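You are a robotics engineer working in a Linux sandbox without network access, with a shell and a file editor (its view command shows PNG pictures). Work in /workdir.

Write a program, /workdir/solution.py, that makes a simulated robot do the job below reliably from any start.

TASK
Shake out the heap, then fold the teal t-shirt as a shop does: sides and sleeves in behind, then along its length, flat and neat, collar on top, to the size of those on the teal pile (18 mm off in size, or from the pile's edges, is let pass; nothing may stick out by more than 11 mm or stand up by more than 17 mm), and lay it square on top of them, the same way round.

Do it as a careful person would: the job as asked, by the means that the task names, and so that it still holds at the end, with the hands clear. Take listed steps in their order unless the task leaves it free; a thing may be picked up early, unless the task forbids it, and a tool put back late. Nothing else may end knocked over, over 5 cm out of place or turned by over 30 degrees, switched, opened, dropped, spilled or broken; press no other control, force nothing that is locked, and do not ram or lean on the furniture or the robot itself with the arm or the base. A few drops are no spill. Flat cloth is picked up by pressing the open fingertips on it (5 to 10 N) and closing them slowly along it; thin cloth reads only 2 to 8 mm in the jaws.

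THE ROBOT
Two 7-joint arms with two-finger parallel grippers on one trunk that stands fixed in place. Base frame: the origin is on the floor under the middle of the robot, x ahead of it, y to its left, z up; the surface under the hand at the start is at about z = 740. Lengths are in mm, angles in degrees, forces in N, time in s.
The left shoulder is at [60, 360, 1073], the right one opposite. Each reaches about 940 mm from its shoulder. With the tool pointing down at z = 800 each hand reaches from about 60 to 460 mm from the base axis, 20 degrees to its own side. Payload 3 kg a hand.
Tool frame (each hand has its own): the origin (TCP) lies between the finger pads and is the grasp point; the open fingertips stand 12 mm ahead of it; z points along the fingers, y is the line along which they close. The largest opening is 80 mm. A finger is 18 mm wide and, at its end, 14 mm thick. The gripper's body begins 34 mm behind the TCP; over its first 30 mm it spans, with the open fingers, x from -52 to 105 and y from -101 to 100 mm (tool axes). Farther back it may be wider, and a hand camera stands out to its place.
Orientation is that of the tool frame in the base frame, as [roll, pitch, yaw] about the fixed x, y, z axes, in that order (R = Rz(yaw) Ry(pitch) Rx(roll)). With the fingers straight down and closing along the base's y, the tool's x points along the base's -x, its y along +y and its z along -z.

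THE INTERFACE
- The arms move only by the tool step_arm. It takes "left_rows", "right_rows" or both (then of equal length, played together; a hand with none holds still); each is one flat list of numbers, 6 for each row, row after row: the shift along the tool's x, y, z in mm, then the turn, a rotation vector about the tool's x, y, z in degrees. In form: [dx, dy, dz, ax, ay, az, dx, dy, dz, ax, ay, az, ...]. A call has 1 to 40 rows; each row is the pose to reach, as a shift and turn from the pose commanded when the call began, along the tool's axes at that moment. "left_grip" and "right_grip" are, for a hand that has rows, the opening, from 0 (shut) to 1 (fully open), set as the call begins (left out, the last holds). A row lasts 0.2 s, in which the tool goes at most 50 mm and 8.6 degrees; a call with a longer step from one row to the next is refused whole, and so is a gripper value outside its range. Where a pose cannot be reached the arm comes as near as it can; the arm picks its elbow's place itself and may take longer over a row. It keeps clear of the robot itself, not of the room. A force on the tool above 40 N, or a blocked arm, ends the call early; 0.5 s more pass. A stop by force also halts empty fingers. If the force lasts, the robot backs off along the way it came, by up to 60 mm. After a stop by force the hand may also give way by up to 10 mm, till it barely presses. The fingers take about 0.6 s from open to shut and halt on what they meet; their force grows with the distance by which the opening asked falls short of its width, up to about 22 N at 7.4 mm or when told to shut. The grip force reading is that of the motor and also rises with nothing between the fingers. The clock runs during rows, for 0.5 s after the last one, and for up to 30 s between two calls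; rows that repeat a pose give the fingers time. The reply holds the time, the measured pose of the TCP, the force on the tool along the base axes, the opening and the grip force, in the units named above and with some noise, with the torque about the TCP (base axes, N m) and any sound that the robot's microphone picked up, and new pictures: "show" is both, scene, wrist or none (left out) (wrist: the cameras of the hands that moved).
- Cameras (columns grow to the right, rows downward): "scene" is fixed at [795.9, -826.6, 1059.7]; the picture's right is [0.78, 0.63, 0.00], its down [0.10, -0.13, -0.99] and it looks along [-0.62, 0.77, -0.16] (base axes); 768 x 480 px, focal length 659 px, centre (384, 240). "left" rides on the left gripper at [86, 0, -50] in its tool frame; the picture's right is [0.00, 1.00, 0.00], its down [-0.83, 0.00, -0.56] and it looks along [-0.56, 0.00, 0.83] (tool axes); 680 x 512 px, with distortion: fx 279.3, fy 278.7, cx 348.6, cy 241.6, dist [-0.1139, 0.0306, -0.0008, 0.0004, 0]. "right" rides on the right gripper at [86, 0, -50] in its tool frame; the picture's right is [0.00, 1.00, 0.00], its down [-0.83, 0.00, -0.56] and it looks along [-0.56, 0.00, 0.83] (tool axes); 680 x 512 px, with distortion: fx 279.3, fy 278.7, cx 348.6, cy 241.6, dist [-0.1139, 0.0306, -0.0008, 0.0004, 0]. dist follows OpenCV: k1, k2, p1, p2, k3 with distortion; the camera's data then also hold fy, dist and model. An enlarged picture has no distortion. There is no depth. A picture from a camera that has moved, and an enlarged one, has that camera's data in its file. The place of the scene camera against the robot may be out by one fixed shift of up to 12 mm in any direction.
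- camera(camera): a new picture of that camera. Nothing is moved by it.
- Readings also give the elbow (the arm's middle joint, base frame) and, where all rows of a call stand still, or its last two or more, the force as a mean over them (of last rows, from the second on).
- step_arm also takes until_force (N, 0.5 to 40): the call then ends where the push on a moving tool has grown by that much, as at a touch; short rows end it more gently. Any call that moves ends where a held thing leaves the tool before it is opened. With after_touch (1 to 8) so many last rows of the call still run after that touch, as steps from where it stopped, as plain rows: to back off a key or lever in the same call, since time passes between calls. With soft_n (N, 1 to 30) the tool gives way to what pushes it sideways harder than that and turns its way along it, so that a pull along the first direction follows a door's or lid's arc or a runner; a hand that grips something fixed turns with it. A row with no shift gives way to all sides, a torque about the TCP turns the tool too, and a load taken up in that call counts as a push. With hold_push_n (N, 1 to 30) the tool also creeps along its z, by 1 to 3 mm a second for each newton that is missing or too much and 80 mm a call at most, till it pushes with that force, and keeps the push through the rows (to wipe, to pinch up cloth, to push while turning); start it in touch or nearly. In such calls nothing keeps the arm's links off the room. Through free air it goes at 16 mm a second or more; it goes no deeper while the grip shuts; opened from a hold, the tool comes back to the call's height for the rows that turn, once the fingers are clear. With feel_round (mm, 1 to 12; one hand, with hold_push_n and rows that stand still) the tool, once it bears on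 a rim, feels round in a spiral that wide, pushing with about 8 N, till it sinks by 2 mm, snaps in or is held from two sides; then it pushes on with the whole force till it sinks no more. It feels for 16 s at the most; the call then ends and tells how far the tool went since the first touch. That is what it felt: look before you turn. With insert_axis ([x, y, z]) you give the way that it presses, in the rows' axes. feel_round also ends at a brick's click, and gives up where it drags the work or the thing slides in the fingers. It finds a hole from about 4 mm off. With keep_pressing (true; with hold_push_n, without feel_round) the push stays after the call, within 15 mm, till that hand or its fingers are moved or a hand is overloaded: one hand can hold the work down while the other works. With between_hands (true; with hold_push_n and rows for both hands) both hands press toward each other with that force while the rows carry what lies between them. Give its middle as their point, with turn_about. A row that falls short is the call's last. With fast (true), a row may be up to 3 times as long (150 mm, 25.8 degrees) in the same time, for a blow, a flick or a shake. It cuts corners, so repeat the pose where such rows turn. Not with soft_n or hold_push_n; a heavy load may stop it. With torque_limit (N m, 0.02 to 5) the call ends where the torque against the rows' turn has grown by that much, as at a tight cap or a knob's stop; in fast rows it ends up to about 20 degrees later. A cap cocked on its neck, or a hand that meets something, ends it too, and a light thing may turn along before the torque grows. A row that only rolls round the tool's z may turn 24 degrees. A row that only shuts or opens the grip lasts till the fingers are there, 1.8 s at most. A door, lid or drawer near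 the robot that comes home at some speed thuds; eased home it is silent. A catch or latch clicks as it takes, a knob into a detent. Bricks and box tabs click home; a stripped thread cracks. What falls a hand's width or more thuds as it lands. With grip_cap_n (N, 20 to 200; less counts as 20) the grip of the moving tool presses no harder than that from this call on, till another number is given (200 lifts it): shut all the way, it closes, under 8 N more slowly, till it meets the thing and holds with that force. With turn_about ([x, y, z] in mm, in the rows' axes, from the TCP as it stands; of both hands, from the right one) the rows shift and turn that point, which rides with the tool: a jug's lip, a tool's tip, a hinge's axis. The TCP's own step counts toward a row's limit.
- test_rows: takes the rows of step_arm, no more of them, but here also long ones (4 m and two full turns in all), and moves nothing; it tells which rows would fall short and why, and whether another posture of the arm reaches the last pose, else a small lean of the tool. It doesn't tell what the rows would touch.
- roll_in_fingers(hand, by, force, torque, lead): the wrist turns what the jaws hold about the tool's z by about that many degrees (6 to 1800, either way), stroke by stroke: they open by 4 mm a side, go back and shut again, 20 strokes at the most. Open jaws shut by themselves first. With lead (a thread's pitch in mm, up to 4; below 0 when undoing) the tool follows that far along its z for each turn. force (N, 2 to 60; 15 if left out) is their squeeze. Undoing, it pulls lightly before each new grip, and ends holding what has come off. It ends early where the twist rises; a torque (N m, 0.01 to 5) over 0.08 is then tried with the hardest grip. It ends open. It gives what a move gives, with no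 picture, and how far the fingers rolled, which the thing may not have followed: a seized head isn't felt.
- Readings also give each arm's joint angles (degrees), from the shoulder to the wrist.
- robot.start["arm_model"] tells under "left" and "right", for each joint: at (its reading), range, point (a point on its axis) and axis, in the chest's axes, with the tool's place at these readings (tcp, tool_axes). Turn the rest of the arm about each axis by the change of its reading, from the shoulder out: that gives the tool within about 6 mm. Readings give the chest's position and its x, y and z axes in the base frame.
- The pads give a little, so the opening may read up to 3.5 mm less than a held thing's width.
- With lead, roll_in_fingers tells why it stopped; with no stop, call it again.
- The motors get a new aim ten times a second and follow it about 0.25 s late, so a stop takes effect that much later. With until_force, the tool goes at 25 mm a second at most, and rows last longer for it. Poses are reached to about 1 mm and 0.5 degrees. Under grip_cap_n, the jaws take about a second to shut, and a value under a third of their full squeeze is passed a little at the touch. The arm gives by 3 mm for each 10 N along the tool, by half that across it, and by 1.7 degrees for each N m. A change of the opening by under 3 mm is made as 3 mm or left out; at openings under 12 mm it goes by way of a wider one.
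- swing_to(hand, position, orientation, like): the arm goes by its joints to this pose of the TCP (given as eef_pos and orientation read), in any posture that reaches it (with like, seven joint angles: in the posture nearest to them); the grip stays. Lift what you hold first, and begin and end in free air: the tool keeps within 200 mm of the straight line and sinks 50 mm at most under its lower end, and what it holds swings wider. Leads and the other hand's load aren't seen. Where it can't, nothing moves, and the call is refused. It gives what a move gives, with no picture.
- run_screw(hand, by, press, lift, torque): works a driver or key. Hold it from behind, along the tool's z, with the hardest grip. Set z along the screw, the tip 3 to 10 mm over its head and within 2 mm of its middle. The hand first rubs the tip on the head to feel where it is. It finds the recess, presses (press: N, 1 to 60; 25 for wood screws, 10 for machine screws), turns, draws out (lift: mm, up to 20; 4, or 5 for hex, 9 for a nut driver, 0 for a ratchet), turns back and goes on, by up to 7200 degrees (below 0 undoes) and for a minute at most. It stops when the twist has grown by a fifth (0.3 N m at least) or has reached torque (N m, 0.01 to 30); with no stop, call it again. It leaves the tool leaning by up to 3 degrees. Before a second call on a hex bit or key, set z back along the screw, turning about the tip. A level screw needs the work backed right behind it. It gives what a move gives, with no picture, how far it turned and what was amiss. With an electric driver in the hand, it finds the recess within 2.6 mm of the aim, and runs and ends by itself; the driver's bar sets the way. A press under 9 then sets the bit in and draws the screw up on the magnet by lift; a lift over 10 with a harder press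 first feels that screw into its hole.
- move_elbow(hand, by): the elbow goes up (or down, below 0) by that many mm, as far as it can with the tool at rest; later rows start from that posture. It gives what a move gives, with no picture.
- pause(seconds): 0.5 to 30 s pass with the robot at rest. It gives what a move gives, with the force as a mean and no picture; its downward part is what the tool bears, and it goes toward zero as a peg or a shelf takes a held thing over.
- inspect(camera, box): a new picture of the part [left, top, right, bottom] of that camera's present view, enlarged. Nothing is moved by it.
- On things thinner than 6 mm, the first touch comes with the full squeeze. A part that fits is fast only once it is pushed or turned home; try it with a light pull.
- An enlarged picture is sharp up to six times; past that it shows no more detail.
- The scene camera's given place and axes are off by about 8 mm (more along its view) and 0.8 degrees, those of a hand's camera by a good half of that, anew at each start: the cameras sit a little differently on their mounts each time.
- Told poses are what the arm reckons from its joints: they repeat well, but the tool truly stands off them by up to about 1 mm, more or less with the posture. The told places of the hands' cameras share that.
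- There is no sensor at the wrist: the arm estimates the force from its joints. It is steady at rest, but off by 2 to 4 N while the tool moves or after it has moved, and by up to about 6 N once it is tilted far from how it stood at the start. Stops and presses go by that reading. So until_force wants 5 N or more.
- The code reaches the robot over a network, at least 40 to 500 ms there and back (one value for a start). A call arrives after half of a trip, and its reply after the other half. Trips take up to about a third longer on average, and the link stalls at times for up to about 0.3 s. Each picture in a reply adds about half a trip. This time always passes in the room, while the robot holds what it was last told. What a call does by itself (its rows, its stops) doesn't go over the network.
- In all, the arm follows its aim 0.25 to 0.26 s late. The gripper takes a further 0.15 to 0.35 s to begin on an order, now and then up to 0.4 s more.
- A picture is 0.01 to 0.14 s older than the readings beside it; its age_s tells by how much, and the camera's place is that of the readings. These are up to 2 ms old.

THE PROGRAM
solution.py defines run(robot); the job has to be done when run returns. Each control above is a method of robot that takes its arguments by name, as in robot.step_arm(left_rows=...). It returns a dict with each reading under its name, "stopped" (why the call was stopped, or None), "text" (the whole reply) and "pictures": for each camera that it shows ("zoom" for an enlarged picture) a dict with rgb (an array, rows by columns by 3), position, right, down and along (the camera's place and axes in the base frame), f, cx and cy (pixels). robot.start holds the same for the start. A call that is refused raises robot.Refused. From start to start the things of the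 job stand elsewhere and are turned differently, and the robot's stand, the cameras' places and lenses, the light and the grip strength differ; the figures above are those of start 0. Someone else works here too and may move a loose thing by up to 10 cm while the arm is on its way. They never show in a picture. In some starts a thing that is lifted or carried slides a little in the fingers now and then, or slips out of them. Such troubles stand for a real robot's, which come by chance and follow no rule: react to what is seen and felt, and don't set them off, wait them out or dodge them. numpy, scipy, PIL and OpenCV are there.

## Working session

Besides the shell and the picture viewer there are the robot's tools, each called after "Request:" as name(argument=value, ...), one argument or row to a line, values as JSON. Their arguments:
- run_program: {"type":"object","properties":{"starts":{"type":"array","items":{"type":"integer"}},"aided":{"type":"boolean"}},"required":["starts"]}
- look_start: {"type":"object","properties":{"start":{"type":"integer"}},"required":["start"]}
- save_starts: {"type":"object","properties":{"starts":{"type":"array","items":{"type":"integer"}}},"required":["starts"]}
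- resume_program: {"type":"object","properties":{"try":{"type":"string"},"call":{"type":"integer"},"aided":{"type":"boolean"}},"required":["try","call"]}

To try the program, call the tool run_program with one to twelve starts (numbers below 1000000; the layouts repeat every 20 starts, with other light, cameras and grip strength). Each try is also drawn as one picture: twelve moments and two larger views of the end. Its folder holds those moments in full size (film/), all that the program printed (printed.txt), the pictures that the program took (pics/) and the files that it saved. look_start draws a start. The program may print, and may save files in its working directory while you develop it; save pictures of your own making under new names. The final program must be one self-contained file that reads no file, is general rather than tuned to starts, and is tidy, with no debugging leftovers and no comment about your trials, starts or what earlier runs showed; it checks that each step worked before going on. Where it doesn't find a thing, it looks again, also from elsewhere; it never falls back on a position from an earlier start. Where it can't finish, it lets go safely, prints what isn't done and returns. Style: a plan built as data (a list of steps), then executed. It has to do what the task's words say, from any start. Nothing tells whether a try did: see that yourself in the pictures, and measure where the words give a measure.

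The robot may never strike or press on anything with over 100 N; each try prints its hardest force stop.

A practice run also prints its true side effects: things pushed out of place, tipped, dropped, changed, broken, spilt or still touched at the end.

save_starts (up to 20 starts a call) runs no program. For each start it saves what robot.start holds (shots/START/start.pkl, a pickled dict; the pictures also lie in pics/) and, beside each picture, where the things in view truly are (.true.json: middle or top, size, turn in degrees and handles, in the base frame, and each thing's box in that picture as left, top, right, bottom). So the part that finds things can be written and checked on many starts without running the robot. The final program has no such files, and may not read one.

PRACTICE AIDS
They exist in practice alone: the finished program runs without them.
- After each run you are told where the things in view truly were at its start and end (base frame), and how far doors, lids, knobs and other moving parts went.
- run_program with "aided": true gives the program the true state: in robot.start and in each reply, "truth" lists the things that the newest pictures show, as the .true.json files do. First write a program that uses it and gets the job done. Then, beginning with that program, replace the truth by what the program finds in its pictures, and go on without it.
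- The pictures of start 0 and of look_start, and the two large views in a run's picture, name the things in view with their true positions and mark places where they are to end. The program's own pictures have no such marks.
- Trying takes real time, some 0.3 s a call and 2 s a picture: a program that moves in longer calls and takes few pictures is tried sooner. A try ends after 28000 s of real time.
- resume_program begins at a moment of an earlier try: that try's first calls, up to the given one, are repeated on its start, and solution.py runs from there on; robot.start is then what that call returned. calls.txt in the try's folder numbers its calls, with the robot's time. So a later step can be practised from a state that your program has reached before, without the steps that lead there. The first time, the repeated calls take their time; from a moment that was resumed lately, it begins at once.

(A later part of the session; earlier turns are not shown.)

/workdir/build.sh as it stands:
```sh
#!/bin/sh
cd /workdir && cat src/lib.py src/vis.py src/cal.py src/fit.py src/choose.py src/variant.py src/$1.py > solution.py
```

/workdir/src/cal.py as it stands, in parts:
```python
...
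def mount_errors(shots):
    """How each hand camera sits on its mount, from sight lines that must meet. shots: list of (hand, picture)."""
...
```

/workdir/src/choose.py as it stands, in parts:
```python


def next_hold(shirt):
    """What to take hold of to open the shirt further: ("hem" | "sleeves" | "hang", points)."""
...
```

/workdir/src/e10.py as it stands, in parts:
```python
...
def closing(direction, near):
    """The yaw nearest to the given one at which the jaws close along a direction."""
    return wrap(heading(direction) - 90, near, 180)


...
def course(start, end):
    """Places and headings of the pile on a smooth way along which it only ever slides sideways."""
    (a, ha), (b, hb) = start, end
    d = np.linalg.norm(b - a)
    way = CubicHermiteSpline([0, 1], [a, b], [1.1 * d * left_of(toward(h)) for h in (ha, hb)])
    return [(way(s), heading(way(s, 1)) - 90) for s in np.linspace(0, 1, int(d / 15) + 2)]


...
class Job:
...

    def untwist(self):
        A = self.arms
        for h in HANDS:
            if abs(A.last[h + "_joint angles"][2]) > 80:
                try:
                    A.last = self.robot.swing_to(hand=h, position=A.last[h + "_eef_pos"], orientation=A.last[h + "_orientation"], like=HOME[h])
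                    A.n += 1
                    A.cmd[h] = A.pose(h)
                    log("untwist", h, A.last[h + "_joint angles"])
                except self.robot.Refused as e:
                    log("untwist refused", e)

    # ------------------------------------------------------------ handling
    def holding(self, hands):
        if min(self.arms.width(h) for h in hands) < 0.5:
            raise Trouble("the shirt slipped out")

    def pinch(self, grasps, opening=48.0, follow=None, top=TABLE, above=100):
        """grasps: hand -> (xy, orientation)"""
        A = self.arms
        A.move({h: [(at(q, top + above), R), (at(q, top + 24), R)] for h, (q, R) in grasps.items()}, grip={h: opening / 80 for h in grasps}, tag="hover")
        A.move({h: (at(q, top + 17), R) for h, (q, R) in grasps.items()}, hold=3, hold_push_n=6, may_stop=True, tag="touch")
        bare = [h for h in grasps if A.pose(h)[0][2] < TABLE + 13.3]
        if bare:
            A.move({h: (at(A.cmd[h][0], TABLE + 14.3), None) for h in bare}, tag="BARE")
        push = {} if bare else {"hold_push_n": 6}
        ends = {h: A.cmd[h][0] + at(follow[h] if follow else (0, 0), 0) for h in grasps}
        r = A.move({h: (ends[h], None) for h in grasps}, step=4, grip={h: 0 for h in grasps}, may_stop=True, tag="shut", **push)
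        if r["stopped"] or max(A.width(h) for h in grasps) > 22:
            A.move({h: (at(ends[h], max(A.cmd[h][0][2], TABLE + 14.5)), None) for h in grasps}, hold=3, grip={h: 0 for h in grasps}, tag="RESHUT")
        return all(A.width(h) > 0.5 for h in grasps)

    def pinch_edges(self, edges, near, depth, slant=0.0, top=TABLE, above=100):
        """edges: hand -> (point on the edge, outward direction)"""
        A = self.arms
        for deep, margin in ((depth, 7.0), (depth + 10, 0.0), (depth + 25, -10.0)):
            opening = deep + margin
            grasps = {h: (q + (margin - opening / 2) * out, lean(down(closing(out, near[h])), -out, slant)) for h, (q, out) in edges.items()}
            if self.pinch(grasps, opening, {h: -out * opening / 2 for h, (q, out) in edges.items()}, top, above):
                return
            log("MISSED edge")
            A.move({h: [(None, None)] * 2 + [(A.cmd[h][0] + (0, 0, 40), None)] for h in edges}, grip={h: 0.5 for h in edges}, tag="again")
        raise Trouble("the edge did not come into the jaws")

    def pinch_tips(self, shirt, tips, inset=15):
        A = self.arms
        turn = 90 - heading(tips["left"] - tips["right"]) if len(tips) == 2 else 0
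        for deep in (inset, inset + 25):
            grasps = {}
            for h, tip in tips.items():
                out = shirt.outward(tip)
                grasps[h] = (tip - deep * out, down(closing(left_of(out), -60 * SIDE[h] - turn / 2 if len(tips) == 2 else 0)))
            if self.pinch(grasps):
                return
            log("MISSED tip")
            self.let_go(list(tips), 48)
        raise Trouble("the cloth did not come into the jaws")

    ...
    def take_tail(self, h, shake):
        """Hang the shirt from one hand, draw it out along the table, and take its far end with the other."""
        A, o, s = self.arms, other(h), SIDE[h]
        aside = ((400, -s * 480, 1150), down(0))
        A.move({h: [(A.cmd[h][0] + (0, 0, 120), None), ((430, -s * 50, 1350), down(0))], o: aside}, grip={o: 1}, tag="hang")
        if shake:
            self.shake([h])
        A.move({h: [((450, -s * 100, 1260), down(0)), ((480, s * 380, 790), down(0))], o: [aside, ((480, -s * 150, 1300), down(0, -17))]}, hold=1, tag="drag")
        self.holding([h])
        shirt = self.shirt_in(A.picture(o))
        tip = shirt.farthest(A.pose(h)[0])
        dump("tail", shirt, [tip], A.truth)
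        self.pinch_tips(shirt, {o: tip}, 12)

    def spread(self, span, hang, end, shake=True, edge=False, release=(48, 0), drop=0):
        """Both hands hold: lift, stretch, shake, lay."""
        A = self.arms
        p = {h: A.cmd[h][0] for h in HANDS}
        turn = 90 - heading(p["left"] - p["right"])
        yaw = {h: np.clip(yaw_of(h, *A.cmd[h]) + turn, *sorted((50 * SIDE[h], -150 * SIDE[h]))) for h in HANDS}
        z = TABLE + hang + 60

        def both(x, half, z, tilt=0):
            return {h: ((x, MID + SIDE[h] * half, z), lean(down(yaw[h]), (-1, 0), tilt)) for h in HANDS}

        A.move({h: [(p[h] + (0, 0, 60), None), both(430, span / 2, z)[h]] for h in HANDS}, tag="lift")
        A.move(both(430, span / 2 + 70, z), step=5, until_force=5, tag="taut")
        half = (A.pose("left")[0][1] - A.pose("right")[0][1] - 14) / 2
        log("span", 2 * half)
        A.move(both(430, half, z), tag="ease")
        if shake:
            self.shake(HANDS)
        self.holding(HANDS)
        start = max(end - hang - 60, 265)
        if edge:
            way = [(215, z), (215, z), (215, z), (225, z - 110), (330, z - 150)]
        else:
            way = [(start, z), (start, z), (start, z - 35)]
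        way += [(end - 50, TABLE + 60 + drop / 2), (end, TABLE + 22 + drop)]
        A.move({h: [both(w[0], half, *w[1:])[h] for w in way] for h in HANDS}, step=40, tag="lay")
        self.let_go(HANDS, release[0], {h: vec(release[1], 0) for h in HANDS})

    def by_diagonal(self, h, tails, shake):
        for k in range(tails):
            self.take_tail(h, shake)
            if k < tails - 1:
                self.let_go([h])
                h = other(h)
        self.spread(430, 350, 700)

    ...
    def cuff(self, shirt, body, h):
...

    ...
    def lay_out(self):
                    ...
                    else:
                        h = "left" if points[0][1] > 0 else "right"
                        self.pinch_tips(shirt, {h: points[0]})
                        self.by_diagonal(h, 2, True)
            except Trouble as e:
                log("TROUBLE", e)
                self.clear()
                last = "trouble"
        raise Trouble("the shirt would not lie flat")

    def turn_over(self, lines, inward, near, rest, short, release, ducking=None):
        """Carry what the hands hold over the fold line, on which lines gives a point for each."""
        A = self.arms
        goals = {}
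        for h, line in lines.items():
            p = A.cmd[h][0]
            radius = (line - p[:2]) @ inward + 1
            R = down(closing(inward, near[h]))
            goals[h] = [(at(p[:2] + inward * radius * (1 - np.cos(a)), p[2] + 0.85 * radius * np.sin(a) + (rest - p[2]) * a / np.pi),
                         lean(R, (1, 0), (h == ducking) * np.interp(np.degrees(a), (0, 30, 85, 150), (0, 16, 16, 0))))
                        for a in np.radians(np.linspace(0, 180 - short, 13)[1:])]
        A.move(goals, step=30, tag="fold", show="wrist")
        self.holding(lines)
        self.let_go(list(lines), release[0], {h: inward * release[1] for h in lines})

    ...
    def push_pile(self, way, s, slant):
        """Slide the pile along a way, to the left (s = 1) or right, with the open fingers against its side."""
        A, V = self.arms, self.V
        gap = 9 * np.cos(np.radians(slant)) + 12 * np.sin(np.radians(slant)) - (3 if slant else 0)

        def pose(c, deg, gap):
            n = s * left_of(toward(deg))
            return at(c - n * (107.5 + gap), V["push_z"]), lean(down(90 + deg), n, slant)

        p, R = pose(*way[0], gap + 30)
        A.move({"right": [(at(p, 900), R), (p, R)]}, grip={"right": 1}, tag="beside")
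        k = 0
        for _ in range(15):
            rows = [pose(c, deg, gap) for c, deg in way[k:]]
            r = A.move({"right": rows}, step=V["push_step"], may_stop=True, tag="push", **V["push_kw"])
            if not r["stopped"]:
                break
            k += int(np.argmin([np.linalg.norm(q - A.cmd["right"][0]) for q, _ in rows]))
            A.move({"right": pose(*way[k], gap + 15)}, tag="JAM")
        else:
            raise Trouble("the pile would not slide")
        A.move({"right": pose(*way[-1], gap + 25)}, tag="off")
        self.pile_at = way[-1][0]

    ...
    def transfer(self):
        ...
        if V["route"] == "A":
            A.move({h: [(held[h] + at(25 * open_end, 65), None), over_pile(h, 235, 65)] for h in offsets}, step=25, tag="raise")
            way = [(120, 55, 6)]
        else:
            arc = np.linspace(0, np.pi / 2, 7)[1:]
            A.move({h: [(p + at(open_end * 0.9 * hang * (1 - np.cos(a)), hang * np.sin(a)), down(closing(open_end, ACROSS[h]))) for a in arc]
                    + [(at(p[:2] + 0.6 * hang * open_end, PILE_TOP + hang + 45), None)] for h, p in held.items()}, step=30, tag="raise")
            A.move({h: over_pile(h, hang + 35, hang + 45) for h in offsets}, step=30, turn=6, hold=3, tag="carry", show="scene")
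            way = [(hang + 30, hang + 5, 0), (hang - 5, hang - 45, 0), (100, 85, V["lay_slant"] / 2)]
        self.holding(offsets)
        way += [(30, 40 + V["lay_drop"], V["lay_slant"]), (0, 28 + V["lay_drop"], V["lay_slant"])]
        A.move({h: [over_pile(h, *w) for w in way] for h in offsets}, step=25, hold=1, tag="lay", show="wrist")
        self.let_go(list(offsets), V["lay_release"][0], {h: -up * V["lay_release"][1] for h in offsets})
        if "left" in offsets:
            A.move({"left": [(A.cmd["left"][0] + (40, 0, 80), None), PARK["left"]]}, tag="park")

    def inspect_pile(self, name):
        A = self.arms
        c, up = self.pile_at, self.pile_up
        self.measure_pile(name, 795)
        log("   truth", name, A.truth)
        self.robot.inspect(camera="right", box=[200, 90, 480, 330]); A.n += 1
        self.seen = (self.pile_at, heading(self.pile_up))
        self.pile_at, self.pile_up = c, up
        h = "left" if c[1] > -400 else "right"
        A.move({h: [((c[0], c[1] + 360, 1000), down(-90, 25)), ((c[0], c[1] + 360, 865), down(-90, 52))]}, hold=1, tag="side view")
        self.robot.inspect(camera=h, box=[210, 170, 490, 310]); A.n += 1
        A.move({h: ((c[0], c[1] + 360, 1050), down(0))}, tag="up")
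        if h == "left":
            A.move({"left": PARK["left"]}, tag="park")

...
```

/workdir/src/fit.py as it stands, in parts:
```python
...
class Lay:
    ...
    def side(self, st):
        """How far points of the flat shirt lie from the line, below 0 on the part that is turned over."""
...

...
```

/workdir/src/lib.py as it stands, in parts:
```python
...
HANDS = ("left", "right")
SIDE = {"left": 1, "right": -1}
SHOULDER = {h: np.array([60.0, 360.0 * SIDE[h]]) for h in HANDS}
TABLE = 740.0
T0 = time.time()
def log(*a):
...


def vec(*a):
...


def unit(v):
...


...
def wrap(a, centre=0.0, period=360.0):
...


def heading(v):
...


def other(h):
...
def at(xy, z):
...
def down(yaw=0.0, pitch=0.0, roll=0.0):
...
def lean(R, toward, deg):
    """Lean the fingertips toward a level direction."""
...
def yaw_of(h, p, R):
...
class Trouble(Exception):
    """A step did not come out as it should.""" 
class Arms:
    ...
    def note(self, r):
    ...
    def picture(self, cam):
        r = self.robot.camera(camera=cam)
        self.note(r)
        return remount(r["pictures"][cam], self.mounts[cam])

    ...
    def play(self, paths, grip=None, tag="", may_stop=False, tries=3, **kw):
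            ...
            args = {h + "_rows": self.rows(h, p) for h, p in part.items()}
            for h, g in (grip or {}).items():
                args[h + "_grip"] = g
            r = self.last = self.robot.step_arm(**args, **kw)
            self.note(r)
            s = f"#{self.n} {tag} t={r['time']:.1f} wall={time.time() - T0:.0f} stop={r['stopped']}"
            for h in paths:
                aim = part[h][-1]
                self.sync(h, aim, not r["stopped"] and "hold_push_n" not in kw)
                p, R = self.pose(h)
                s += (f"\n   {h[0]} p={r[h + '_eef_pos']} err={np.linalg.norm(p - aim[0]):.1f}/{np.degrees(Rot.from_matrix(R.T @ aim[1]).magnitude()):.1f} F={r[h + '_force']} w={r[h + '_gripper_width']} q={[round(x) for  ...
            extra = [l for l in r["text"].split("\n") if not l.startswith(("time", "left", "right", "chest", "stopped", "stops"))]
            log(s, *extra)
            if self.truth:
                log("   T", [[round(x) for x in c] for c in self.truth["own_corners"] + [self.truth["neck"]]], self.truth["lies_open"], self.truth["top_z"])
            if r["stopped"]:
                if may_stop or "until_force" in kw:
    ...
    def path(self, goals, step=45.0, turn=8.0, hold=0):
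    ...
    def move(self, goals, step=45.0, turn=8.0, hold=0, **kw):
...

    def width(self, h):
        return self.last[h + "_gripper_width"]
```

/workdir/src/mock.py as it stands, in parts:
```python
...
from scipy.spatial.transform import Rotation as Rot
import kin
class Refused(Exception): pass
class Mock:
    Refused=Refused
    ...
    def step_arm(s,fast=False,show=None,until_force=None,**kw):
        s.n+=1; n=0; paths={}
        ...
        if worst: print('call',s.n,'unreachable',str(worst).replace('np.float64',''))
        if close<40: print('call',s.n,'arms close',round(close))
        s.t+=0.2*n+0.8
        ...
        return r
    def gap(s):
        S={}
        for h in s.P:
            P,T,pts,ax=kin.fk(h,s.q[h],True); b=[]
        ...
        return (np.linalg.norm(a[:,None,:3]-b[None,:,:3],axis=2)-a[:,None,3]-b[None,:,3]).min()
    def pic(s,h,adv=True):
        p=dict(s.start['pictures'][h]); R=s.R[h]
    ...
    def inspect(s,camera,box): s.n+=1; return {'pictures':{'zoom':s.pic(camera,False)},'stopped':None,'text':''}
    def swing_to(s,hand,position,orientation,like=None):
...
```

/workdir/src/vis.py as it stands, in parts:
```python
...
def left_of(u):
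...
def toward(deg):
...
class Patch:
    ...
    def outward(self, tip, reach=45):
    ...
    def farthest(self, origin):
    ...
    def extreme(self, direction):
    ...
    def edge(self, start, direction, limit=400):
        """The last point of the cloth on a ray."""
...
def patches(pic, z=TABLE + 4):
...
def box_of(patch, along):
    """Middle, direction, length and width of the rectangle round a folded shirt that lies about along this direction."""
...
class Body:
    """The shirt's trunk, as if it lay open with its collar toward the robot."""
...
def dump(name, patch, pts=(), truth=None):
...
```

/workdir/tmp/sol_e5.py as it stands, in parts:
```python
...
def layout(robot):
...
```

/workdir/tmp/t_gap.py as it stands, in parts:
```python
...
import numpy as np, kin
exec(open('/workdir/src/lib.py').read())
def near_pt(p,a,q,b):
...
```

```bash
cd /workdir && cat > src/e11.py <<'E'


MID = 25.0
PILE_TOP = 781.0
PILE_SIZE = (244.0, 215.0)
PARK = {h: ((440, 460 * SIDE[h], 1080), down(-30 * SIDE[h])) for h in HANDS}
SURVEY = ((470, 330, 1300, 0, -17, 0), (520, 480, 1080, -55, 0, 0), (480, 330, 1120, 0, 20, 0),
          (560, 220, 1080, 45, -5, 0), (500, 330, 1100, 0, -5, 25))
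ELSEWHERE = ((500, -450, 1250), (470, -100, 1330), (450, -700, 1200))
ACROSS = {h: -90 * SIDE[h] for h in HANDS}
ALONG = {h: 0 for h in HANDS}


def closing(direction, near):
    """The yaw nearest to the given one at which the jaws close along a direction."""
    return wrap(heading(direction) - 90, near, 180)


def by_hand(points):
    return dict(zip(HANDS, sorted(points, key=lambda q: -q[1])))


def course(start, end):
    """Places and headings of the pile on a smooth way along which it only ever slides sideways."""
    (a, ha), (b, hb) = start, end
    d = np.linalg.norm(b - a)
    way = CubicHermiteSpline([0, 1], [a, b], [1.1 * d * left_of(toward(h)) for h in (ha, hb)])
    return [(way(s), heading(way(s, 1)) - 90) for s in np.linspace(0, 1, int(d / 15) + 2)]


def sharpest(way):
    return max(abs(hb - ha) / np.linalg.norm(b - a) for (a, ha), (b, hb) in zip(way, way[1:]))


def as_pile(patch):
    """Middle and heading of the collar, if this is a folded shirt with its front up."""
    if patch.shows_print and len(patch.print) and patch.area > 35000:
        middle, up, length, width = box_of(patch, patch.pink.mean(0) - patch.print.mean(0))
        log("   as_pile", middle.round(1), round(heading(up), 1), round(length), round(width), round(patch.area / length / width, 2))
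        if 210 < length < 275 and 185 < width < 250 and patch.area > 0.86 * length * width:
            return middle, heading(up)
    return None


class Job:
    def __init__(self, robot, V):
        self.robot, self.arms, self.V = robot, Arms(robot), V
        self.arms.note(robot.start)
        self.pile = self.home = None
        self.fetched = self.loaded = False

    def half_width(self, station):
        """How far from the middle line the sides are folded, at a distance from the hem. The hem's end widens as it hangs."""
        return np.interp(station, (0, 480), self.V["half"])

    # ------------------------------------------------------------ looking
    def seek(self, what, where, pick, z, pitch=-17):
        """Look from one place, then from others, till pick finds something among the pieces of teal cloth."""
        A = self.arms
        for p in (where, *ELSEWHERE):
            lift = {h: (at(A.cmd[h][0], max(A.cmd[h][0][2], 900)), None) for h in HANDS}
            A.move({"right": [lift["right"], (p, down(0, pitch))], "left": [lift["left"], PARK["left"]]},
                   grip={h: 1 for h in HANDS}, hold=1, tag="look " + what)
            A.untwist()
            found = pick(patches(A.picture("right"), z))
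            if found:
                return found
            pitch = -17
        raise Trouble(f"the {what} is nowhere to be seen")

    def shirt_in(self, found):
        return next((p for p in found if np.linalg.norm(p.middle - self.pile[0]) > 130), None)

    def look(self, z=TABLE + 4, where=(470, MID, 1330), name="shirt"):
        shirt = self.seek("shirt", where, self.shirt_in, z)
        dump(name, shirt, truth=self.arms.truth)
        log("   truth", name, self.arms.truth)
        return shirt

    def over_pile(self, pick, z):
        return self.seek("pile", at(self.pile[0] + (50, 0), 1100), pick, z, -25)

    def measure_pile(self):
        def nearest(found):
            piles = [p for p in map(as_pile, found) if p]
            for p in found: dump("pile", p, truth=self.arms.truth); break  # dev
            return min(piles, key=lambda p: np.linalg.norm(p[0] - self.pile[0]), default=None)

        self.pile = self.over_pile(nearest, 795 if self.loaded else 775)
        log("PILE", self.pile[0].round(1), round(self.pile[1], 1), self.arms.boxes)

    # ------------------------------------------------------------ handling
    def holding(self, hands):
        if min(self.arms.width(h) for h in hands) < 0.5:
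            raise Trouble("the shirt slipped out")

    def pinch(self, grasps, opening=48.0, follow=None, top=TABLE, above=100):
        """grasps: hand -> (xy, orientation)"""
        A = self.arms
        A.move({h: [(at(q, top + above), R), (at(q, top + 24), R)] for h, (q, R) in grasps.items()}, grip={h: opening / 80 for h in grasps}, tag="hover")
        A.move({h: (at(q, top + 17), R) for h, (q, R) in grasps.items()}, hold=3, hold_push_n=6, may_stop=True, tag="touch")
        bare = [h for h in grasps if A.pose(h)[0][2] < TABLE + 13.3]
        if bare:
            A.move({h: (at(A.cmd[h][0], TABLE + 14.3), None) for h in bare}, tag="BARE")
        push = {} if bare else {"hold_push_n": 6}
        ends = {h: A.cmd[h][0] + at(follow[h] if follow else (0, 0), 0) for h in grasps}
        r = A.move({h: (ends[h], None) for h in grasps}, step=4, grip={h: 0 for h in grasps}, may_stop=True, tag="shut", **push)
        if r["stopped"] or max(A.width(h) for h in grasps) > 22:
            A.move({h: (at(ends[h], max(A.cmd[h][0][2], TABLE + 14.5)), None) for h in grasps}, hold=3, grip={h: 0 for h in grasps}, tag="RESHUT")
        return all(A.width(h) > 0.5 for h in grasps)

    def pinch_edges(self, edges, near, depth, slant=None, top=TABLE, above=100):
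        """edges: hand -> (point on the edge, outward direction)"""
        A = self.arms
        for deep, margin in ((depth, 7.0), (depth + 10, 0.0), (depth + 25, -10.0)):
            opening = deep + margin
            grasps = {h: (q + (margin - opening / 2) * out, lean(down(closing(out, near[h])), -out, (slant or {}).get(h, 0))) for h, (q, out) in edges.items()}
            if self.pinch(grasps, opening, {h: -out * opening / 2 for h, (q, out) in edges.items()}, top, above):
                return
            log("MISSED edge")
            A.move({h: [(None, None)] * 2 + [(A.cmd[h][0] + (0, 0, 40), None)] for h in edges}, grip={h: 0.5 for h in edges}, tag="again")
        raise Trouble("the edge did not come into the jaws")

    def pinch_tips(self, shirt, tips, inset=15):
        turn = 90 - heading(tips["left"] - tips["right"]) if len(tips) == 2 else 0
        for deep in (inset, inset + 25):
            grasps = {}
            for h, tip in tips.items():
                out = shirt.outward(tip)
                grasps[h] = (tip - deep * out, down(closing(left_of(out), -60 * SIDE[h] - turn / 2 if len(tips) == 2 else 0)))
            if self.pinch(grasps):
                return
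            log("MISSED tip")
            self.let_go(list(tips), 48)
        raise Trouble("the cloth did not come into the jaws")

    def let_go(self, hands, opening=80.0):
        A = self.arms
        A.move({h: [(None, None)] * 6 + [(A.cmd[h][0] + (0, 0, 70), None)] for h in hands}, grip={h: opening / 80 for h in hands}, tag="release")

    def clear(self):
        A = self.arms
        A.cmd = {h: A.pose(h) for h in HANDS}
        A.move({h: [(None, None)] * 3 for h in HANDS}, grip={h: 1 for h in HANDS}, may_stop=True, tag="clear")
        for h in HANDS:
            p = A.cmd[h][0]
            out = unit(p[:2] - SHOULDER[h])
            r = np.clip(np.linalg.norm(p[:2] - SHOULDER[h]), 380, 700)
            try:
                A.move({h: (at(SHOULDER[h] + r * out, max(p[2], 950)), None)}, tag="up")
            except Trouble:
                pass

    def shake(self, hands):
        A = self.arms
        offs = [(0, 0), (50, 30), (-50, -10), (-50, -10), (50, 30), (50, 30), (-50, -10), (-50, -10), (40, 20), (0, 0)]
        A.play({h: [(A.cmd[h][0] + (dx, 0, dz), A.cmd[h][1]) for dx, dz in offs] for h in hands}, fast=True, tag="shake")
        self.holding(hands)

    def take_tail(self, h, shake):
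        """Hang the shirt from one hand, draw it out along the table, and take its far end with the other."""
        A, o, s = self.arms, other(h), SIDE[h]
        aside = ((400, -s * 480, 1150), down(0))
        A.move({h: [(A.cmd[h][0] + (0, 0, 120), None), ((430, -s * 50, 1350), down(0))], o: aside}, grip={o: 1}, tag="hang")
        if shake:
            self.shake([h])
        A.move({h: [((450, -s * 100, 1260), down(0)), ((480, s * 380, 790), down(0))], o: [aside, ((480, -s * 150, 1300), down(0, -17))]}, hold=1, tag="drag")
        self.holding([h])
        shirt = self.shirt_in(patches(A.picture(o)))
        if not shirt:
            raise Trouble("the shirt's far end is not in view")
        tip = shirt.farthest(A.pose(h)[0])
        dump("tail", shirt, [tip], A.truth)
        self.pinch_tips(shirt, {o: tip}, 12)

    def spread(self, span, hang, end, edge=False, drop=0):
        """Both hands hold: lift, stretch, shake, lay."""
        A = self.arms
        p = {h: A.cmd[h][0] for h in HANDS}
        turn = 90 - heading(p["left"] - p["right"])
        yaw = {h: np.clip(yaw_of(h, *A.cmd[h]) + turn, *sorted((50 * SIDE[h], -150 * SIDE[h]))) for h in HANDS}
        z = TABLE + hang + 60

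        def both(x, half, z):
            return {h: ((x, MID + SIDE[h] * half, z), down(yaw[h])) for h in HANDS}

        A.move({h: [(p[h] + (0, 0, 60), None), both(430, span / 2, z)[h]] for h in HANDS}, tag="lift")
        A.move(both(430, span / 2 + 70, z), step=5, until_force=5, tag="taut")
        half = (A.pose("left")[0][1] - A.pose("right")[0][1] - 14) / 2
        log("span", 2 * half)
        A.move(both(430, half, z), tag="ease")
        self.shake(HANDS)
        start = max(end - hang - 60, 265)
        if edge:
            way = [(215, z), (215, z), (215, z), (225, z - 110), (330, z - 150)]
        else:
            way = [(start, z), (start, z), (start, z - 35)]
        way += [(end - 50, TABLE + 60 + drop / 2), (end, TABLE + 22 + drop)]
        A.move({h: [both(x, half, z)[h] for x, z in way] for h in HANDS}, step=40, tag="lay")
        self.let_go(HANDS, 48)

    def by_diagonal(self, h, tails, shake=False):
        for k in range(tails):
            self.take_tail(h, shake)
            if k < tails - 1:
                self.let_go([h])
                h = other(h)
        self.spread(430, 350, 700)

    def by_hem(self, shirt, corners):
        across = unit(corners["left"] - corners["right"])
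        up = left_of(across) * np.sign(left_of(across) @ (shirt.middle - corners["left"]))
        out = {h: SIDE[h] * across for h in HANDS}
        turn = heading(across) - 90
        edges = {h: (shirt.edge(shirt.edge(q - 40 * out[h] + 20 * up, out[h]) - 12 * out[h], -up), -up) for h, q in corners.items()}
        self.pinch_edges(edges, {h: ACROSS[h] + turn for h in HANDS}, 17)
        self.spread(260, 490, 745, True, 22)

    def turn_over(self, lines, inward, near, rest, short, ducking=None):
        """Carry what the hands hold over the fold line, on which lines gives a point for each."""
        A = self.arms
        goals = {}
        for h, line in lines.items():
            p = A.cmd[h][0]
            radius = (line - p[:2]) @ inward + 1
            R = down(closing(inward, near[h]))
            goals[h] = []
            for a in np.linspace(0, 180 - short, 13)[1:]:
                duck = (h == ducking) * np.interp(a, (0, 30, 95, 150), (0, 1, 1, 0))
                c, s = toward(a)
                goals[h].append((at(p[:2] + inward * radius * (1 - c), p[2] + 0.85 * radius * s + (rest[h] - p[2]) * a / 180),
                                 lean(lean(R, -inward, 25 * duck), (1, 0), 6 * duck)))
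        A.move(goals, step=30, tag="fold", show="wrist")
        self.let_go(list(lines), self.V["fold_open"])

    def push_pile(self, way, s, slant):
        """Slide the pile along a way, to the left (s = 1) or right, with the open fingers against its side."""
        A = self.arms
        gap, z = (11, TABLE + 17.3) if slant else (9, TABLE + 16)

        def pose(c, deg, gap):
            n = s * left_of(toward(deg))
            return at(c - n * (PILE_SIZE[1] / 2 + gap), z), lean(down(90 + deg), n, slant)

        p, R = pose(*way[0], gap + 30)
        A.move({"right": [(at(p, 900), R), (at(p, 835), R)]}, grip={"right": 1}, tag="over")
        if A.move({"right": (p, R)}, step=20, until_force=12, tag="beside")["stopped"]:
            raise Trouble("something lies beside the pile")
        k = stuck = 0
        while True:
            rows = [pose(c, deg, gap) for c, deg in way[k:]]
            if not A.move({"right": rows}, step=17, until_force=15, tag="push")["stopped"]:
                break
            gain = int(np.argmin([np.linalg.norm(q - A.cmd["right"][0]) for q, _ in rows]))
            k, stuck = k + gain, 0 if gain else stuck + 1
            self.pile = way[k]
            A.move({"right": pose(*way[k], gap + 15)}, tag="JAM")
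            if stuck > 3:
                raise Trouble("the pile would not slide")
        A.move({"right": pose(*way[-1], gap + 25)}, tag="off")
        self.pile = way[-1]

    # ------------------------------------------------------------ steps
    def survey(self):
        A = self.arms
        shots = [(h, self.robot.start["pictures"][h]) for h in HANDS]
        for x, y, z, yaw, pitch, roll in SURVEY:
            r = A.move({h: ((x, SIDE[h] * y, z), down(SIDE[h] * yaw, pitch, SIDE[h] * roll)) for h in HANDS}, hold=1, show="wrist", tag="survey")
            shots += [(h, r["pictures"][h]) for h in HANDS]
        A.mounts = mount_errors(shots)

    def find_pile(self):
        self.pile = self.seek("pile", (500, -500, 1250), lambda found: next(filter(None, map(as_pile, found)), None), 775, -20)
        self.measure_pile()

    def shake_out(self):
        A = self.arms
        heap = self.look(790, (480, -300, 1150), "heap")
        A.move({"right": [(at(heap.middle, 950), down(0)), (at(heap.middle, 810), down(0))]}, tag="heap")
        A.move({"right": (None, None)}, grip={"right": 0}, tag="shut")
        A.move({"right": ((480, -250, 1180), down(0))}, tag="lift")
        self.shake(["right"])
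        self.by_diagonal("right", 2)

    def lay_out(self):
        last = "diagonal"
        for attempt in range(11):
            shirt = self.look(name=last)
            body = Body(shirt)
            log("STATE", last, "area", shirt.area, body.info, body.open, "print", shirt.shows_print)
            if time.time() - T0 > 2600 and not body.open: raise Abort("slow")  # dev
            try:
                if body.open and shirt.shows_print:
                    last = "swap"
                    self.pinch_tips(shirt, {"left": body.cuffs["right"]})
                    self.by_diagonal("left", 1)
                elif body.open and body.length > 462 - 2 * attempt and min(body.reach.values()) > 198:
                    self.shirt, self.body = shirt, body
                    return
                elif body.open and body.length > 470:
                    last = "hem"
                    self.by_hem(shirt, body.corners)
                else:
                    kind, points = ("sleeves", list(body.cuffs.values())) if body.square and last == "hem" else next_hold(shirt)
                    if last == "trouble" and attempt % 2:
                        kind, points = "hang", [shirt.extreme(vec(-1, 0))]
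                    log("   next", kind, np.round(points).tolist())
                    last = kind
                    if kind == "hem":
                        self.by_hem(shirt, by_hand(points))
                    elif kind == "sleeves":
                        self.pinch_tips(shirt, by_hand(points))
                        self.spread(380, 410, 725)
                    else:
                        h = "left" if points[0][1] > 0 else "right"
                        self.pinch_tips(shirt, {h: points[0]})
                        self.by_diagonal(h, 2, True)
            except Trouble as e:
                log("TROUBLE", e)
                self.clear()
                last = "trouble"
        raise Trouble("the shirt would not lie flat")

    def fold_side(self, far):
        """The far hand takes the hem's corner on its own side, the other one the cuff."""
        A, V, near, shirt, body = self.arms, self.V, other(far), self.shirt, self.body
        up, out = body.up, body.out[far]
        stations = {far: 15.0, near: body.length - 110}
        along = np.arange(40, body.length - 70, 20.0)

        def excess(shirt, out):
            return np.array([(shirt.edge(body.hem + s * up, out) - body.hem) @ out for s in along]) - self.half_width(along)

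        done = np.polyfit(along, excess(shirt, -out), 1) if far == "right" else (0, 0)
        half = {h: self.half_width(s) - np.clip(np.polyval(done, s), -9, 9) for h, s in stations.items()}
        end = shirt.edge(body.hem + 100 * up + 140 * out, -up)
        tip = shirt.extreme(out + 0.2 * up)
        edges = {far: (shirt.edge(end + 14 * up, out), out), near: (shirt.edge(tip - V["cuff_station"] * up - 50 * out, out), out)}
        log("SIDE", far, {h: q.round().tolist() for h, (q, _) in edges.items()}, {h: round(float(x)) for h, x in half.items()})
        A.move({far: (at(edges[far][0], 900), down(0)), near: ((400, MID - SIDE[far] * 100, 850), down(0))}, tag="pre")
        self.pinch_edges(edges, ALONG, 15, {near: V["cuff_slant"]}, above=55)
        self.turn_over({h: body.hem + stations[h] * up + half[h] * out for h in HANDS}, -out, ALONG, {h: TABLE + 24 for h in HANDS}, 17, near)
        A.move({near: [((420, SIDE[near] * 230, 880), down(0)), ((440, SIDE[near] * 300, 1050), None)]}, tag="back")
        self.shirt = self.look(TABLE + 7, name="side" if far == "left" else "strip")
        off = excess(self.shirt, out)
        log("FOLD", far, off.round().tolist(), round(((self.shirt.rim - body.hem) @ out).max()))
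        if np.abs(off).max() > 16 or ((self.shirt.rim - body.hem) @ out).max() > 125:
            log("BADFOLD")

    def fold_length(self):
        V, strip = self.V, self.shirt
        middle, up, length, width = box_of(strip, self.body.up)
        log("STRIP", middle.round(), round(heading(up), 1), round(length), round(width))
        log("   widths", [round((strip.edge(middle + k * up, left_of(up)) - strip.edge(middle + k * up, -left_of(up))) @ left_of(up)) for k in range(-210, 211, 35)])
        line = middle + (V["shift"] + np.clip((484 - length) / 2, 0, 4)) * up
        across = left_of(up) * np.sign(left_of(up)[1])
        self.pinch_edges({h: (strip.edge(middle + SIDE[h] * (self.half_width(0) - 20) * across, -up), -up) for h in HANDS}, ACROSS, 24)
        self.turn_over({h: line for h in HANDS}, up, ACROSS, {h: TABLE + 34 for h in HANDS}, 3)
        packet = self.look(TABLE + 14, (line[0] - 80, line[1], 1180), "packet")
        self.packet = (packet, *box_of(packet, up))
        log("PACKET", self.packet[1].round(), round(heading(self.packet[2]), 1), round(self.packet[3]), round(self.packet[4]))

    def fetch_pile(self):
        """Only the right hand reaches the pile, and the shirt has to be carried by both."""
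        self.measure_pile()
        if not self.fetched:
            self.home, self.fetched = self.pile, True
        y = min(-245, self.packet[0].rim[:, 1].min() - 135)
        way = min((course(self.pile, (vec(x, y), deg)) for x in (460, 475) for deg in (-5, -2)), key=sharpest)
        log("COURSE", way[-1], round(57.3 / sharpest(way)))
        self.push_pile(way, 1, 0)
        self.measure_pile()

    def transfer(self):
        A, V = self.arms, self.V
        packet, middle, open_end, _, width = self.packet
        centre, up = self.pile[0], toward(self.pile[1])
        across = left_of(open_end) * np.sign(left_of(open_end)[1])
        offsets = {h: SIDE[h] * V["apart"] for h in HANDS}
        edges = {h: (packet.edge(middle + t * across, -open_end), -open_end) for h, t in offsets.items()}
        self.pinch_edges(edges, ACROSS, V["deep"], {h: 6 for h in HANDS}, TABLE + 8)
        hang = 231

        def over_pile(h, before, z, slant=0):
            q = centre + (V["deep"] / 2 - 118 + before) * up + offsets[h] * left_of(up)
            return at(q, PILE_TOP + z), lean(down(closing(up, ACROSS[h])), up, slant)

        arc = [toward(a) for a in np.linspace(0, 90, 7)[1:]]
        A.move({h: [(A.cmd[h][0] + at(open_end * 0.9 * hang * (1 - c), hang * s), down(closing(open_end, ACROSS[h]))) for c, s in arc]
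                + [(at(A.cmd[h][0][:2] + 0.6 * hang * open_end, PILE_TOP + hang + 35), None)] for h in HANDS}, step=30, tag="raise")
        A.move({h: over_pile(h, hang + 30, hang + 35) for h in HANDS}, step=30, turn=6, hold=3, tag="carry", show="scene")
        self.holding(HANDS)
        way = [(hang + 28, hang + 5, 0), (hang - 5, hang - 45, 0), (100, 85, V["lay_slant"] / 2), (30, 40, V["lay_slant"]), (0, 28, V["lay_slant"])]
        A.move({h: [over_pile(h, *w) for w in way] for h in HANDS}, step=25, hold=1, tag="lay", show="wrist")
        self.let_go(HANDS, 64)
        self.loaded = True
        A.move({"left": [(A.cmd["left"][0] + (40, 0, 80), None), PARK["left"]]}, tag="park")

    def inspect_pile(self, name, side=True):
        A = self.arms
        c, up = self.pile[0], toward(self.pile[1])
        top = self.over_pile(lambda found: min(found, key=lambda p: np.linalg.norm(p.middle - c)), 795)
        dump(name, top, truth=A.truth)
        s, t = (top.rim - c) @ up, (top.rim - c) @ left_of(up)
        log("OUTLINE", name, np.round([s.min(), s.max(), t.min(), t.max()]).tolist(), A.boxes)
        log("   truth", name, A.truth)
        self.robot.inspect(camera="right", box=[200, 90, 480, 330]); A.n += 1
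        if side:
            A.move({"left": [((c[0], c[1] + 360, 1000), down(-90, 25)), ((c[0], c[1] + 360, 865), down(-90, 52))]}, hold=1, tag="side view")
            self.robot.inspect(camera="left", box=[210, 170, 490, 310]); A.n += 1
            A.move({"left": [((c[0], c[1] + 360, 1050), down(0)), PARK["left"]]}, tag="park")

    def smooth(self):
        A, V = self.arms, self.V
        self.inspect_pile("laid")
        c, up = self.pile[0], toward(self.pile[1])
        R = down(closing(left_of(up), 0))
        for k, row in enumerate(V["pats"]):
            for t in (-58, 58):
                q = c + row * up + t * left_of(up)
                A.move({"right": [(at(q, 860), R), (at(q, PILE_TOP + 42), R)]}, grip={"right": 0.55}, tag="over")
                A.move({"right": (at(q, PILE_TOP + 30), R)}, hold=3, hold_push_n=6, may_stop=True, tag="pat")
                A.move({"right": (at(q, 860), R)}, tag="up")
            self.inspect_pile(f"pat{k}", k == len(V["pats"]) - 1)

    def return_pile(self):
        self.push_pile(course(self.home, self.pile)[::-1], -1, 30)
        self.inspect_pile("done", False)
        self.measure_pile()
        log("HOME", self.home)


class Abort(Exception):
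    pass


def run(robot):
    k = layout(robot)
    V = dict(half=((97, 104), (93, 103), (89, 103))[k % 3], cuff_station=(14, 6)[k // 2 % 2], cuff_slant=(0, 3)[k % 2], fold_open=(60, 40)[k // 6 % 2],
             shift=(7, 11)[k // 3 % 2], deep=(26, 20)[k // 4 % 2], apart=(78, 70)[k // 8 % 2], lay_slant=(0, 10)[(k + k // 2) % 2],
             pats=((-103, -20), (-92, 50))[k // 2 % 2])
    log(V)
    job = Job(robot, V)
    try:
        job.survey()
        job.find_pile()
        try:
            job.shake_out()
        except Trouble as e:
            log("TROUBLE", e)
            job.clear()
        job.lay_out()
        job.fold_side("left")
        job.fold_side("right")
        job.fold_length()
        job.fetch_pile()
        job.transfer()
        job.smooth()
        job.return_pile()
    except (Trouble, Abort) as e:
        log("FAILED", e)
        job.clear()
E
python3 - <<'E'
s=open('/workdir/src/lib.py').read()
s=s.replace('''    def width(self, h):''','''    def untwist(self):
        """Bring an arm whose elbow has strayed to the side back upright."""
        for h in HANDS:
            if abs(self.last[h + "_joint angles"][2]) > 40:
                p, R = self.pose(h)
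                swivel = -SIDE[h] * heading(p[:2] - SHOULDER[h])
                try:
                    self.last = self.robot.swing_to(hand=h, position=self.last[h + "_eef_pos"], orientation=self.last[h + "_orientation"],
                                                    like=[swivel, 0, 0, 110, 0, 70, swivel + SIDE[h] * yaw_of(h, p, R)])
                except self.robot.Refused:
                    log("untwist refused")
                    continue
                self.n += 1
                self.cmd[h] = self.pose(h)
                log("untwist", h, self.last[h + "_joint angles"])

    def width(self, h):''')
open('/workdir/src/lib.py','w').write(s)
E
./build.sh e11 && for k in 0 5 7; do python3 src/mock.py $k heap heap heap tailR tailL T drawn side2 strip2 near near near@470,-258 none@470,-258 none@470,-258 none@470,-258 none; done; grep -v '^   \|^#' tmp/mock/log.txt | cut -c1-200
```

```text
call 49 arms close 23
call 50 arms close 32
call 51 arms close 31
call 52 arms close 27
call 58 arms close 18
call 59 arms close 27
call 60 arms close 26
call 61 arms close 24
call 66 arms close 34
call 67 arms close 34
call 68 arms close 34
call 69 arms close 34
call 70 arms close 34
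call 71 arms close 34
call 81 arms close 36
call 82 arms close 36
call 83 arms close 36
call 84 arms close 36
call 85 arms close 36
call 86 arms close 36
call 87 arms close 36
calls 128 time 301
call 49 arms close 23
call 50 arms close 34
call 51 arms close 33
call 52 arms close 26
call 58 arms close 20
call 59 arms close 29
call 60 arms close 27
call 61 arms close 23
call 66 arms close 18
call 67 arms close 18
call 68 arms close 18
call 69 arms close 18
call 70 arms close 18
call 71 arms close 18
call 81 arms close 36
call 82 arms close 36
call 83 arms close 36
call 84 arms close 36
call 85 arms close 36
call 86 arms close 36
call 87 arms close 36
calls 129 time 301
call 49 arms close 27
call 51 arms close 39
call 52 arms close 32
call 58 arms close 24
call 59 arms close 35
call 60 arms close 33
call 61 arms close 29
call 66 arms close 26
call 67 arms close 26
call 68 arms close 26
call 69 arms close 26
call 70 arms close 26
call 71 arms close 26
call 81 arms close 36
call 82 arms close 36
call 83 arms close 36
call 84 arms close 36
call 85 arms close 36
call 86 arms close 36
call 87 arms close 36
calls 128 time 300
{'half': (93, 103), 'cuff_station': 6, 'cuff_slant': 3, 'fold_open': 40, 'shift': 7, 'deep': 20, 'apart': 78, 'lay_slant': 0, 'pats': (-92, 50)}
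calibration 1693 0.035 [0.08, -0.14, 0.22, -0.0, -0.01, 0.0, -0.02, -0.03, 0.03, -0.03, 0.01, 0.0] [0.05 0.09 0.32 0.22 0.02 0.01]
PILE [ 475.1 -702. ] -0.1 [([474.0, -704.0, 771.0], -12.0, 0), ([484.0, -707.0, 750.0], -15.0, 0)]
span 556.0
STATE diagonal area 147500.0 w342-500 m7.3 L392 r257,211 False print False
span 386.0
STATE hem area 179276.0 w342-346 m0.7 L487 r262,262 True print False
SIDE left {'left': [747.0, 187.0], 'right': [386.0, 277.0]} {'left': 93, 'right': 101}
FOLD left [10.0, 9.0, 9.0, 8.0, 8.0, 7.0, 7.0, 6.0, 6.0, 5.0, 5.0, 5.0, 4.0, 4.0, 3.0, 3.0, 2.0, 2.0, 2.0] 105
SIDE right {'right': [745.0, -155.0], 'left': [386.0, -243.0]} {'right': 84, 'left': 99}
FOLD right [8.0, 8.0, 7.0, 7.0, 6.0, 7.0, 6.0, 6.0, 5.0, 5.0, 4.0, 4.0, 4.0, 3.0, 3.0, 2.0, 2.0, 2.0, 1.0] 102
STRIP [519.  16.] -179.9 477 207
PACKET [394.  17.] 179.9 231 205
PILE [ 475. -702.] 0.0 [([474.0, -704.0, 771.0], -12.0, 0), ([484.0, -707.0, 750.0], -15.0, 0)]
COURSE (array([ 475., -245.]), -1.9999999999999858) 4150
PILE [ 470.1 -257. ] -0.2 [([474.0, -704.0, 771.0], -12.0, 0), ([484.0, -707.0, 750.0], -15.0, 0)]
OUTLINE laid [-100.0, 100.0, -91.0, 89.0] [([474.0, -704.0, 771.0], -12.0, 0), ([484.0, -707.0, 750.0], -15.0, 0)]
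OUTLINE pat0 [-100.0, 100.0, -91.0, 89.0] [([474.0, -704.0, 771.0], -12.0, 0), ([484.0, -707.0, 750.0], -15.0, 0)]
OUTLINE pat1 [-100.0, 100.0, -91.0, 89.0] [([474.0, -704.0, 771.0], -12.0, 0), ([484.0, -707.0, 750.0], -15.0, 0)]
OUTLINE done [-99.0, 101.0, -90.0, 90.0] [([474.0, -704.0, 771.0], -12.0, 0), ([484.0, -707.0, 750.0], -15.0, 0)]
PILE [ 471. -655.] 0.0 [([474.0, -704.0, 771.0], -12.0, 0), ([484.0, -707.0, 750.0], -15.0, 0)]
HOME (array([ 475.00000001, -702.        ]), 1.608336097839089e-08)
```

```bash
cd /workdir && python3 - <<'E'
s=open('src/mock.py').read()
a=s.index('    def gap(s):'); b=s.index('    def pic(s')
s=s[:a]+"    def gap(s):\n        return t_gap.gap(s.q['left'],s.q['right'],-1)\n"+s[b:]
s=s.replace("import kin\n","import kin\nsys.path.insert(0,'/workdir/tmp'); import t_gap\n").replace("if close<40","if close<52")
open('src/mock.py','w').write(s)
s=open('src/e11.py').read()
s=s.replace('SIDE[h] * (self.half_width(0) - 20) * across','SIDE[h] * 78 * across').replace('SIDE[h] * V["apart"]','SIDE[h] * 79').replace(' apart=(78, 70)[k // 8 % 2],','')
open('src/e11.py','w').write(s)
E
./build.sh e11 && for k in 0 5; do python3 src/mock.py $k heap heap heap tailR tailL T drawn side2 strip2 near near near@470,-258 none@470,-258 none@470,-258 none@470,-258 none; done; grep '^#' tmp/mock/log.txt | sed -n 40,75p | cut -c1-60
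```

```text
call 66 arms close 42
call 67 arms close 40
call 68 arms close 41
call 69 arms close 41
call 85 arms close 49
call 86 arms close 49
calls 128 time 301
call 66 arms close 42
call 67 arms close 41
call 68 arms close 41
call 69 arms close 41
call 85 arms close 50
call 86 arms close 49
calls 129 time 301
#47 look shirt t=114.0 wall=10 stop=None
#49 pre t=117.2 wall=10 stop=None
#50 hover t=119.8 wall=10 stop=None
#51 touch t=121.4 wall=10 stop=None
#52 shut t=122.8 wall=10 stop=None
#53 fold t=128.2 wall=10 stop=None
#54 release t=130.6 wall=10 stop=None
#55 back t=133.4 wall=10 stop=None
#56 look shirt t=137.4 wall=10 stop=None
#58 pre t=140.8 wall=11 stop=None
#59 hover t=143.6 wall=11 stop=None
#60 touch t=145.2 wall=11 stop=None
#61 shut t=146.6 wall=11 stop=None
#62 fold t=152.0 wall=11 stop=None
#63 release t=154.4 wall=11 stop=None
#64 back t=157.0 wall=11 stop=None
#65 look shirt t=160.8 wall=11 stop=None
#67 hover t=164.6 wall=11 stop=None
#68 touch t=166.2 wall=11 stop=None
#69 shut t=167.8 wall=11 stop=None
#70 fold t=173.4 wall=11 stop=None
#71 release t=175.8 wall=11 stop=None
#72 look shirt t=179.8 wall=11 stop=None
#74 look pile t=184.4 wall=12 stop=None
#76 over t=188.2 wall=12 stop=None
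#77 beside t=189.8 wall=12 stop=None
#78 push t=197.2 wall=12 stop=None
#79 off t=198.2 wall=12 stop=None
#80 look pile t=202.6 wall=12 stop=None
#82 hover t=206.4 wall=12 stop=None
#83 touch t=208.0 wall=12 stop=None
#84 shut t=209.6 wall=12 stop=None
#85 raise t=213.6 wall=12 stop=None
#86 carry t=217.6 wall=12 stop=None
#87 lay t=222.2 wall=12 stop=None
#88 release t=224.6 wall=12 stop=None
```

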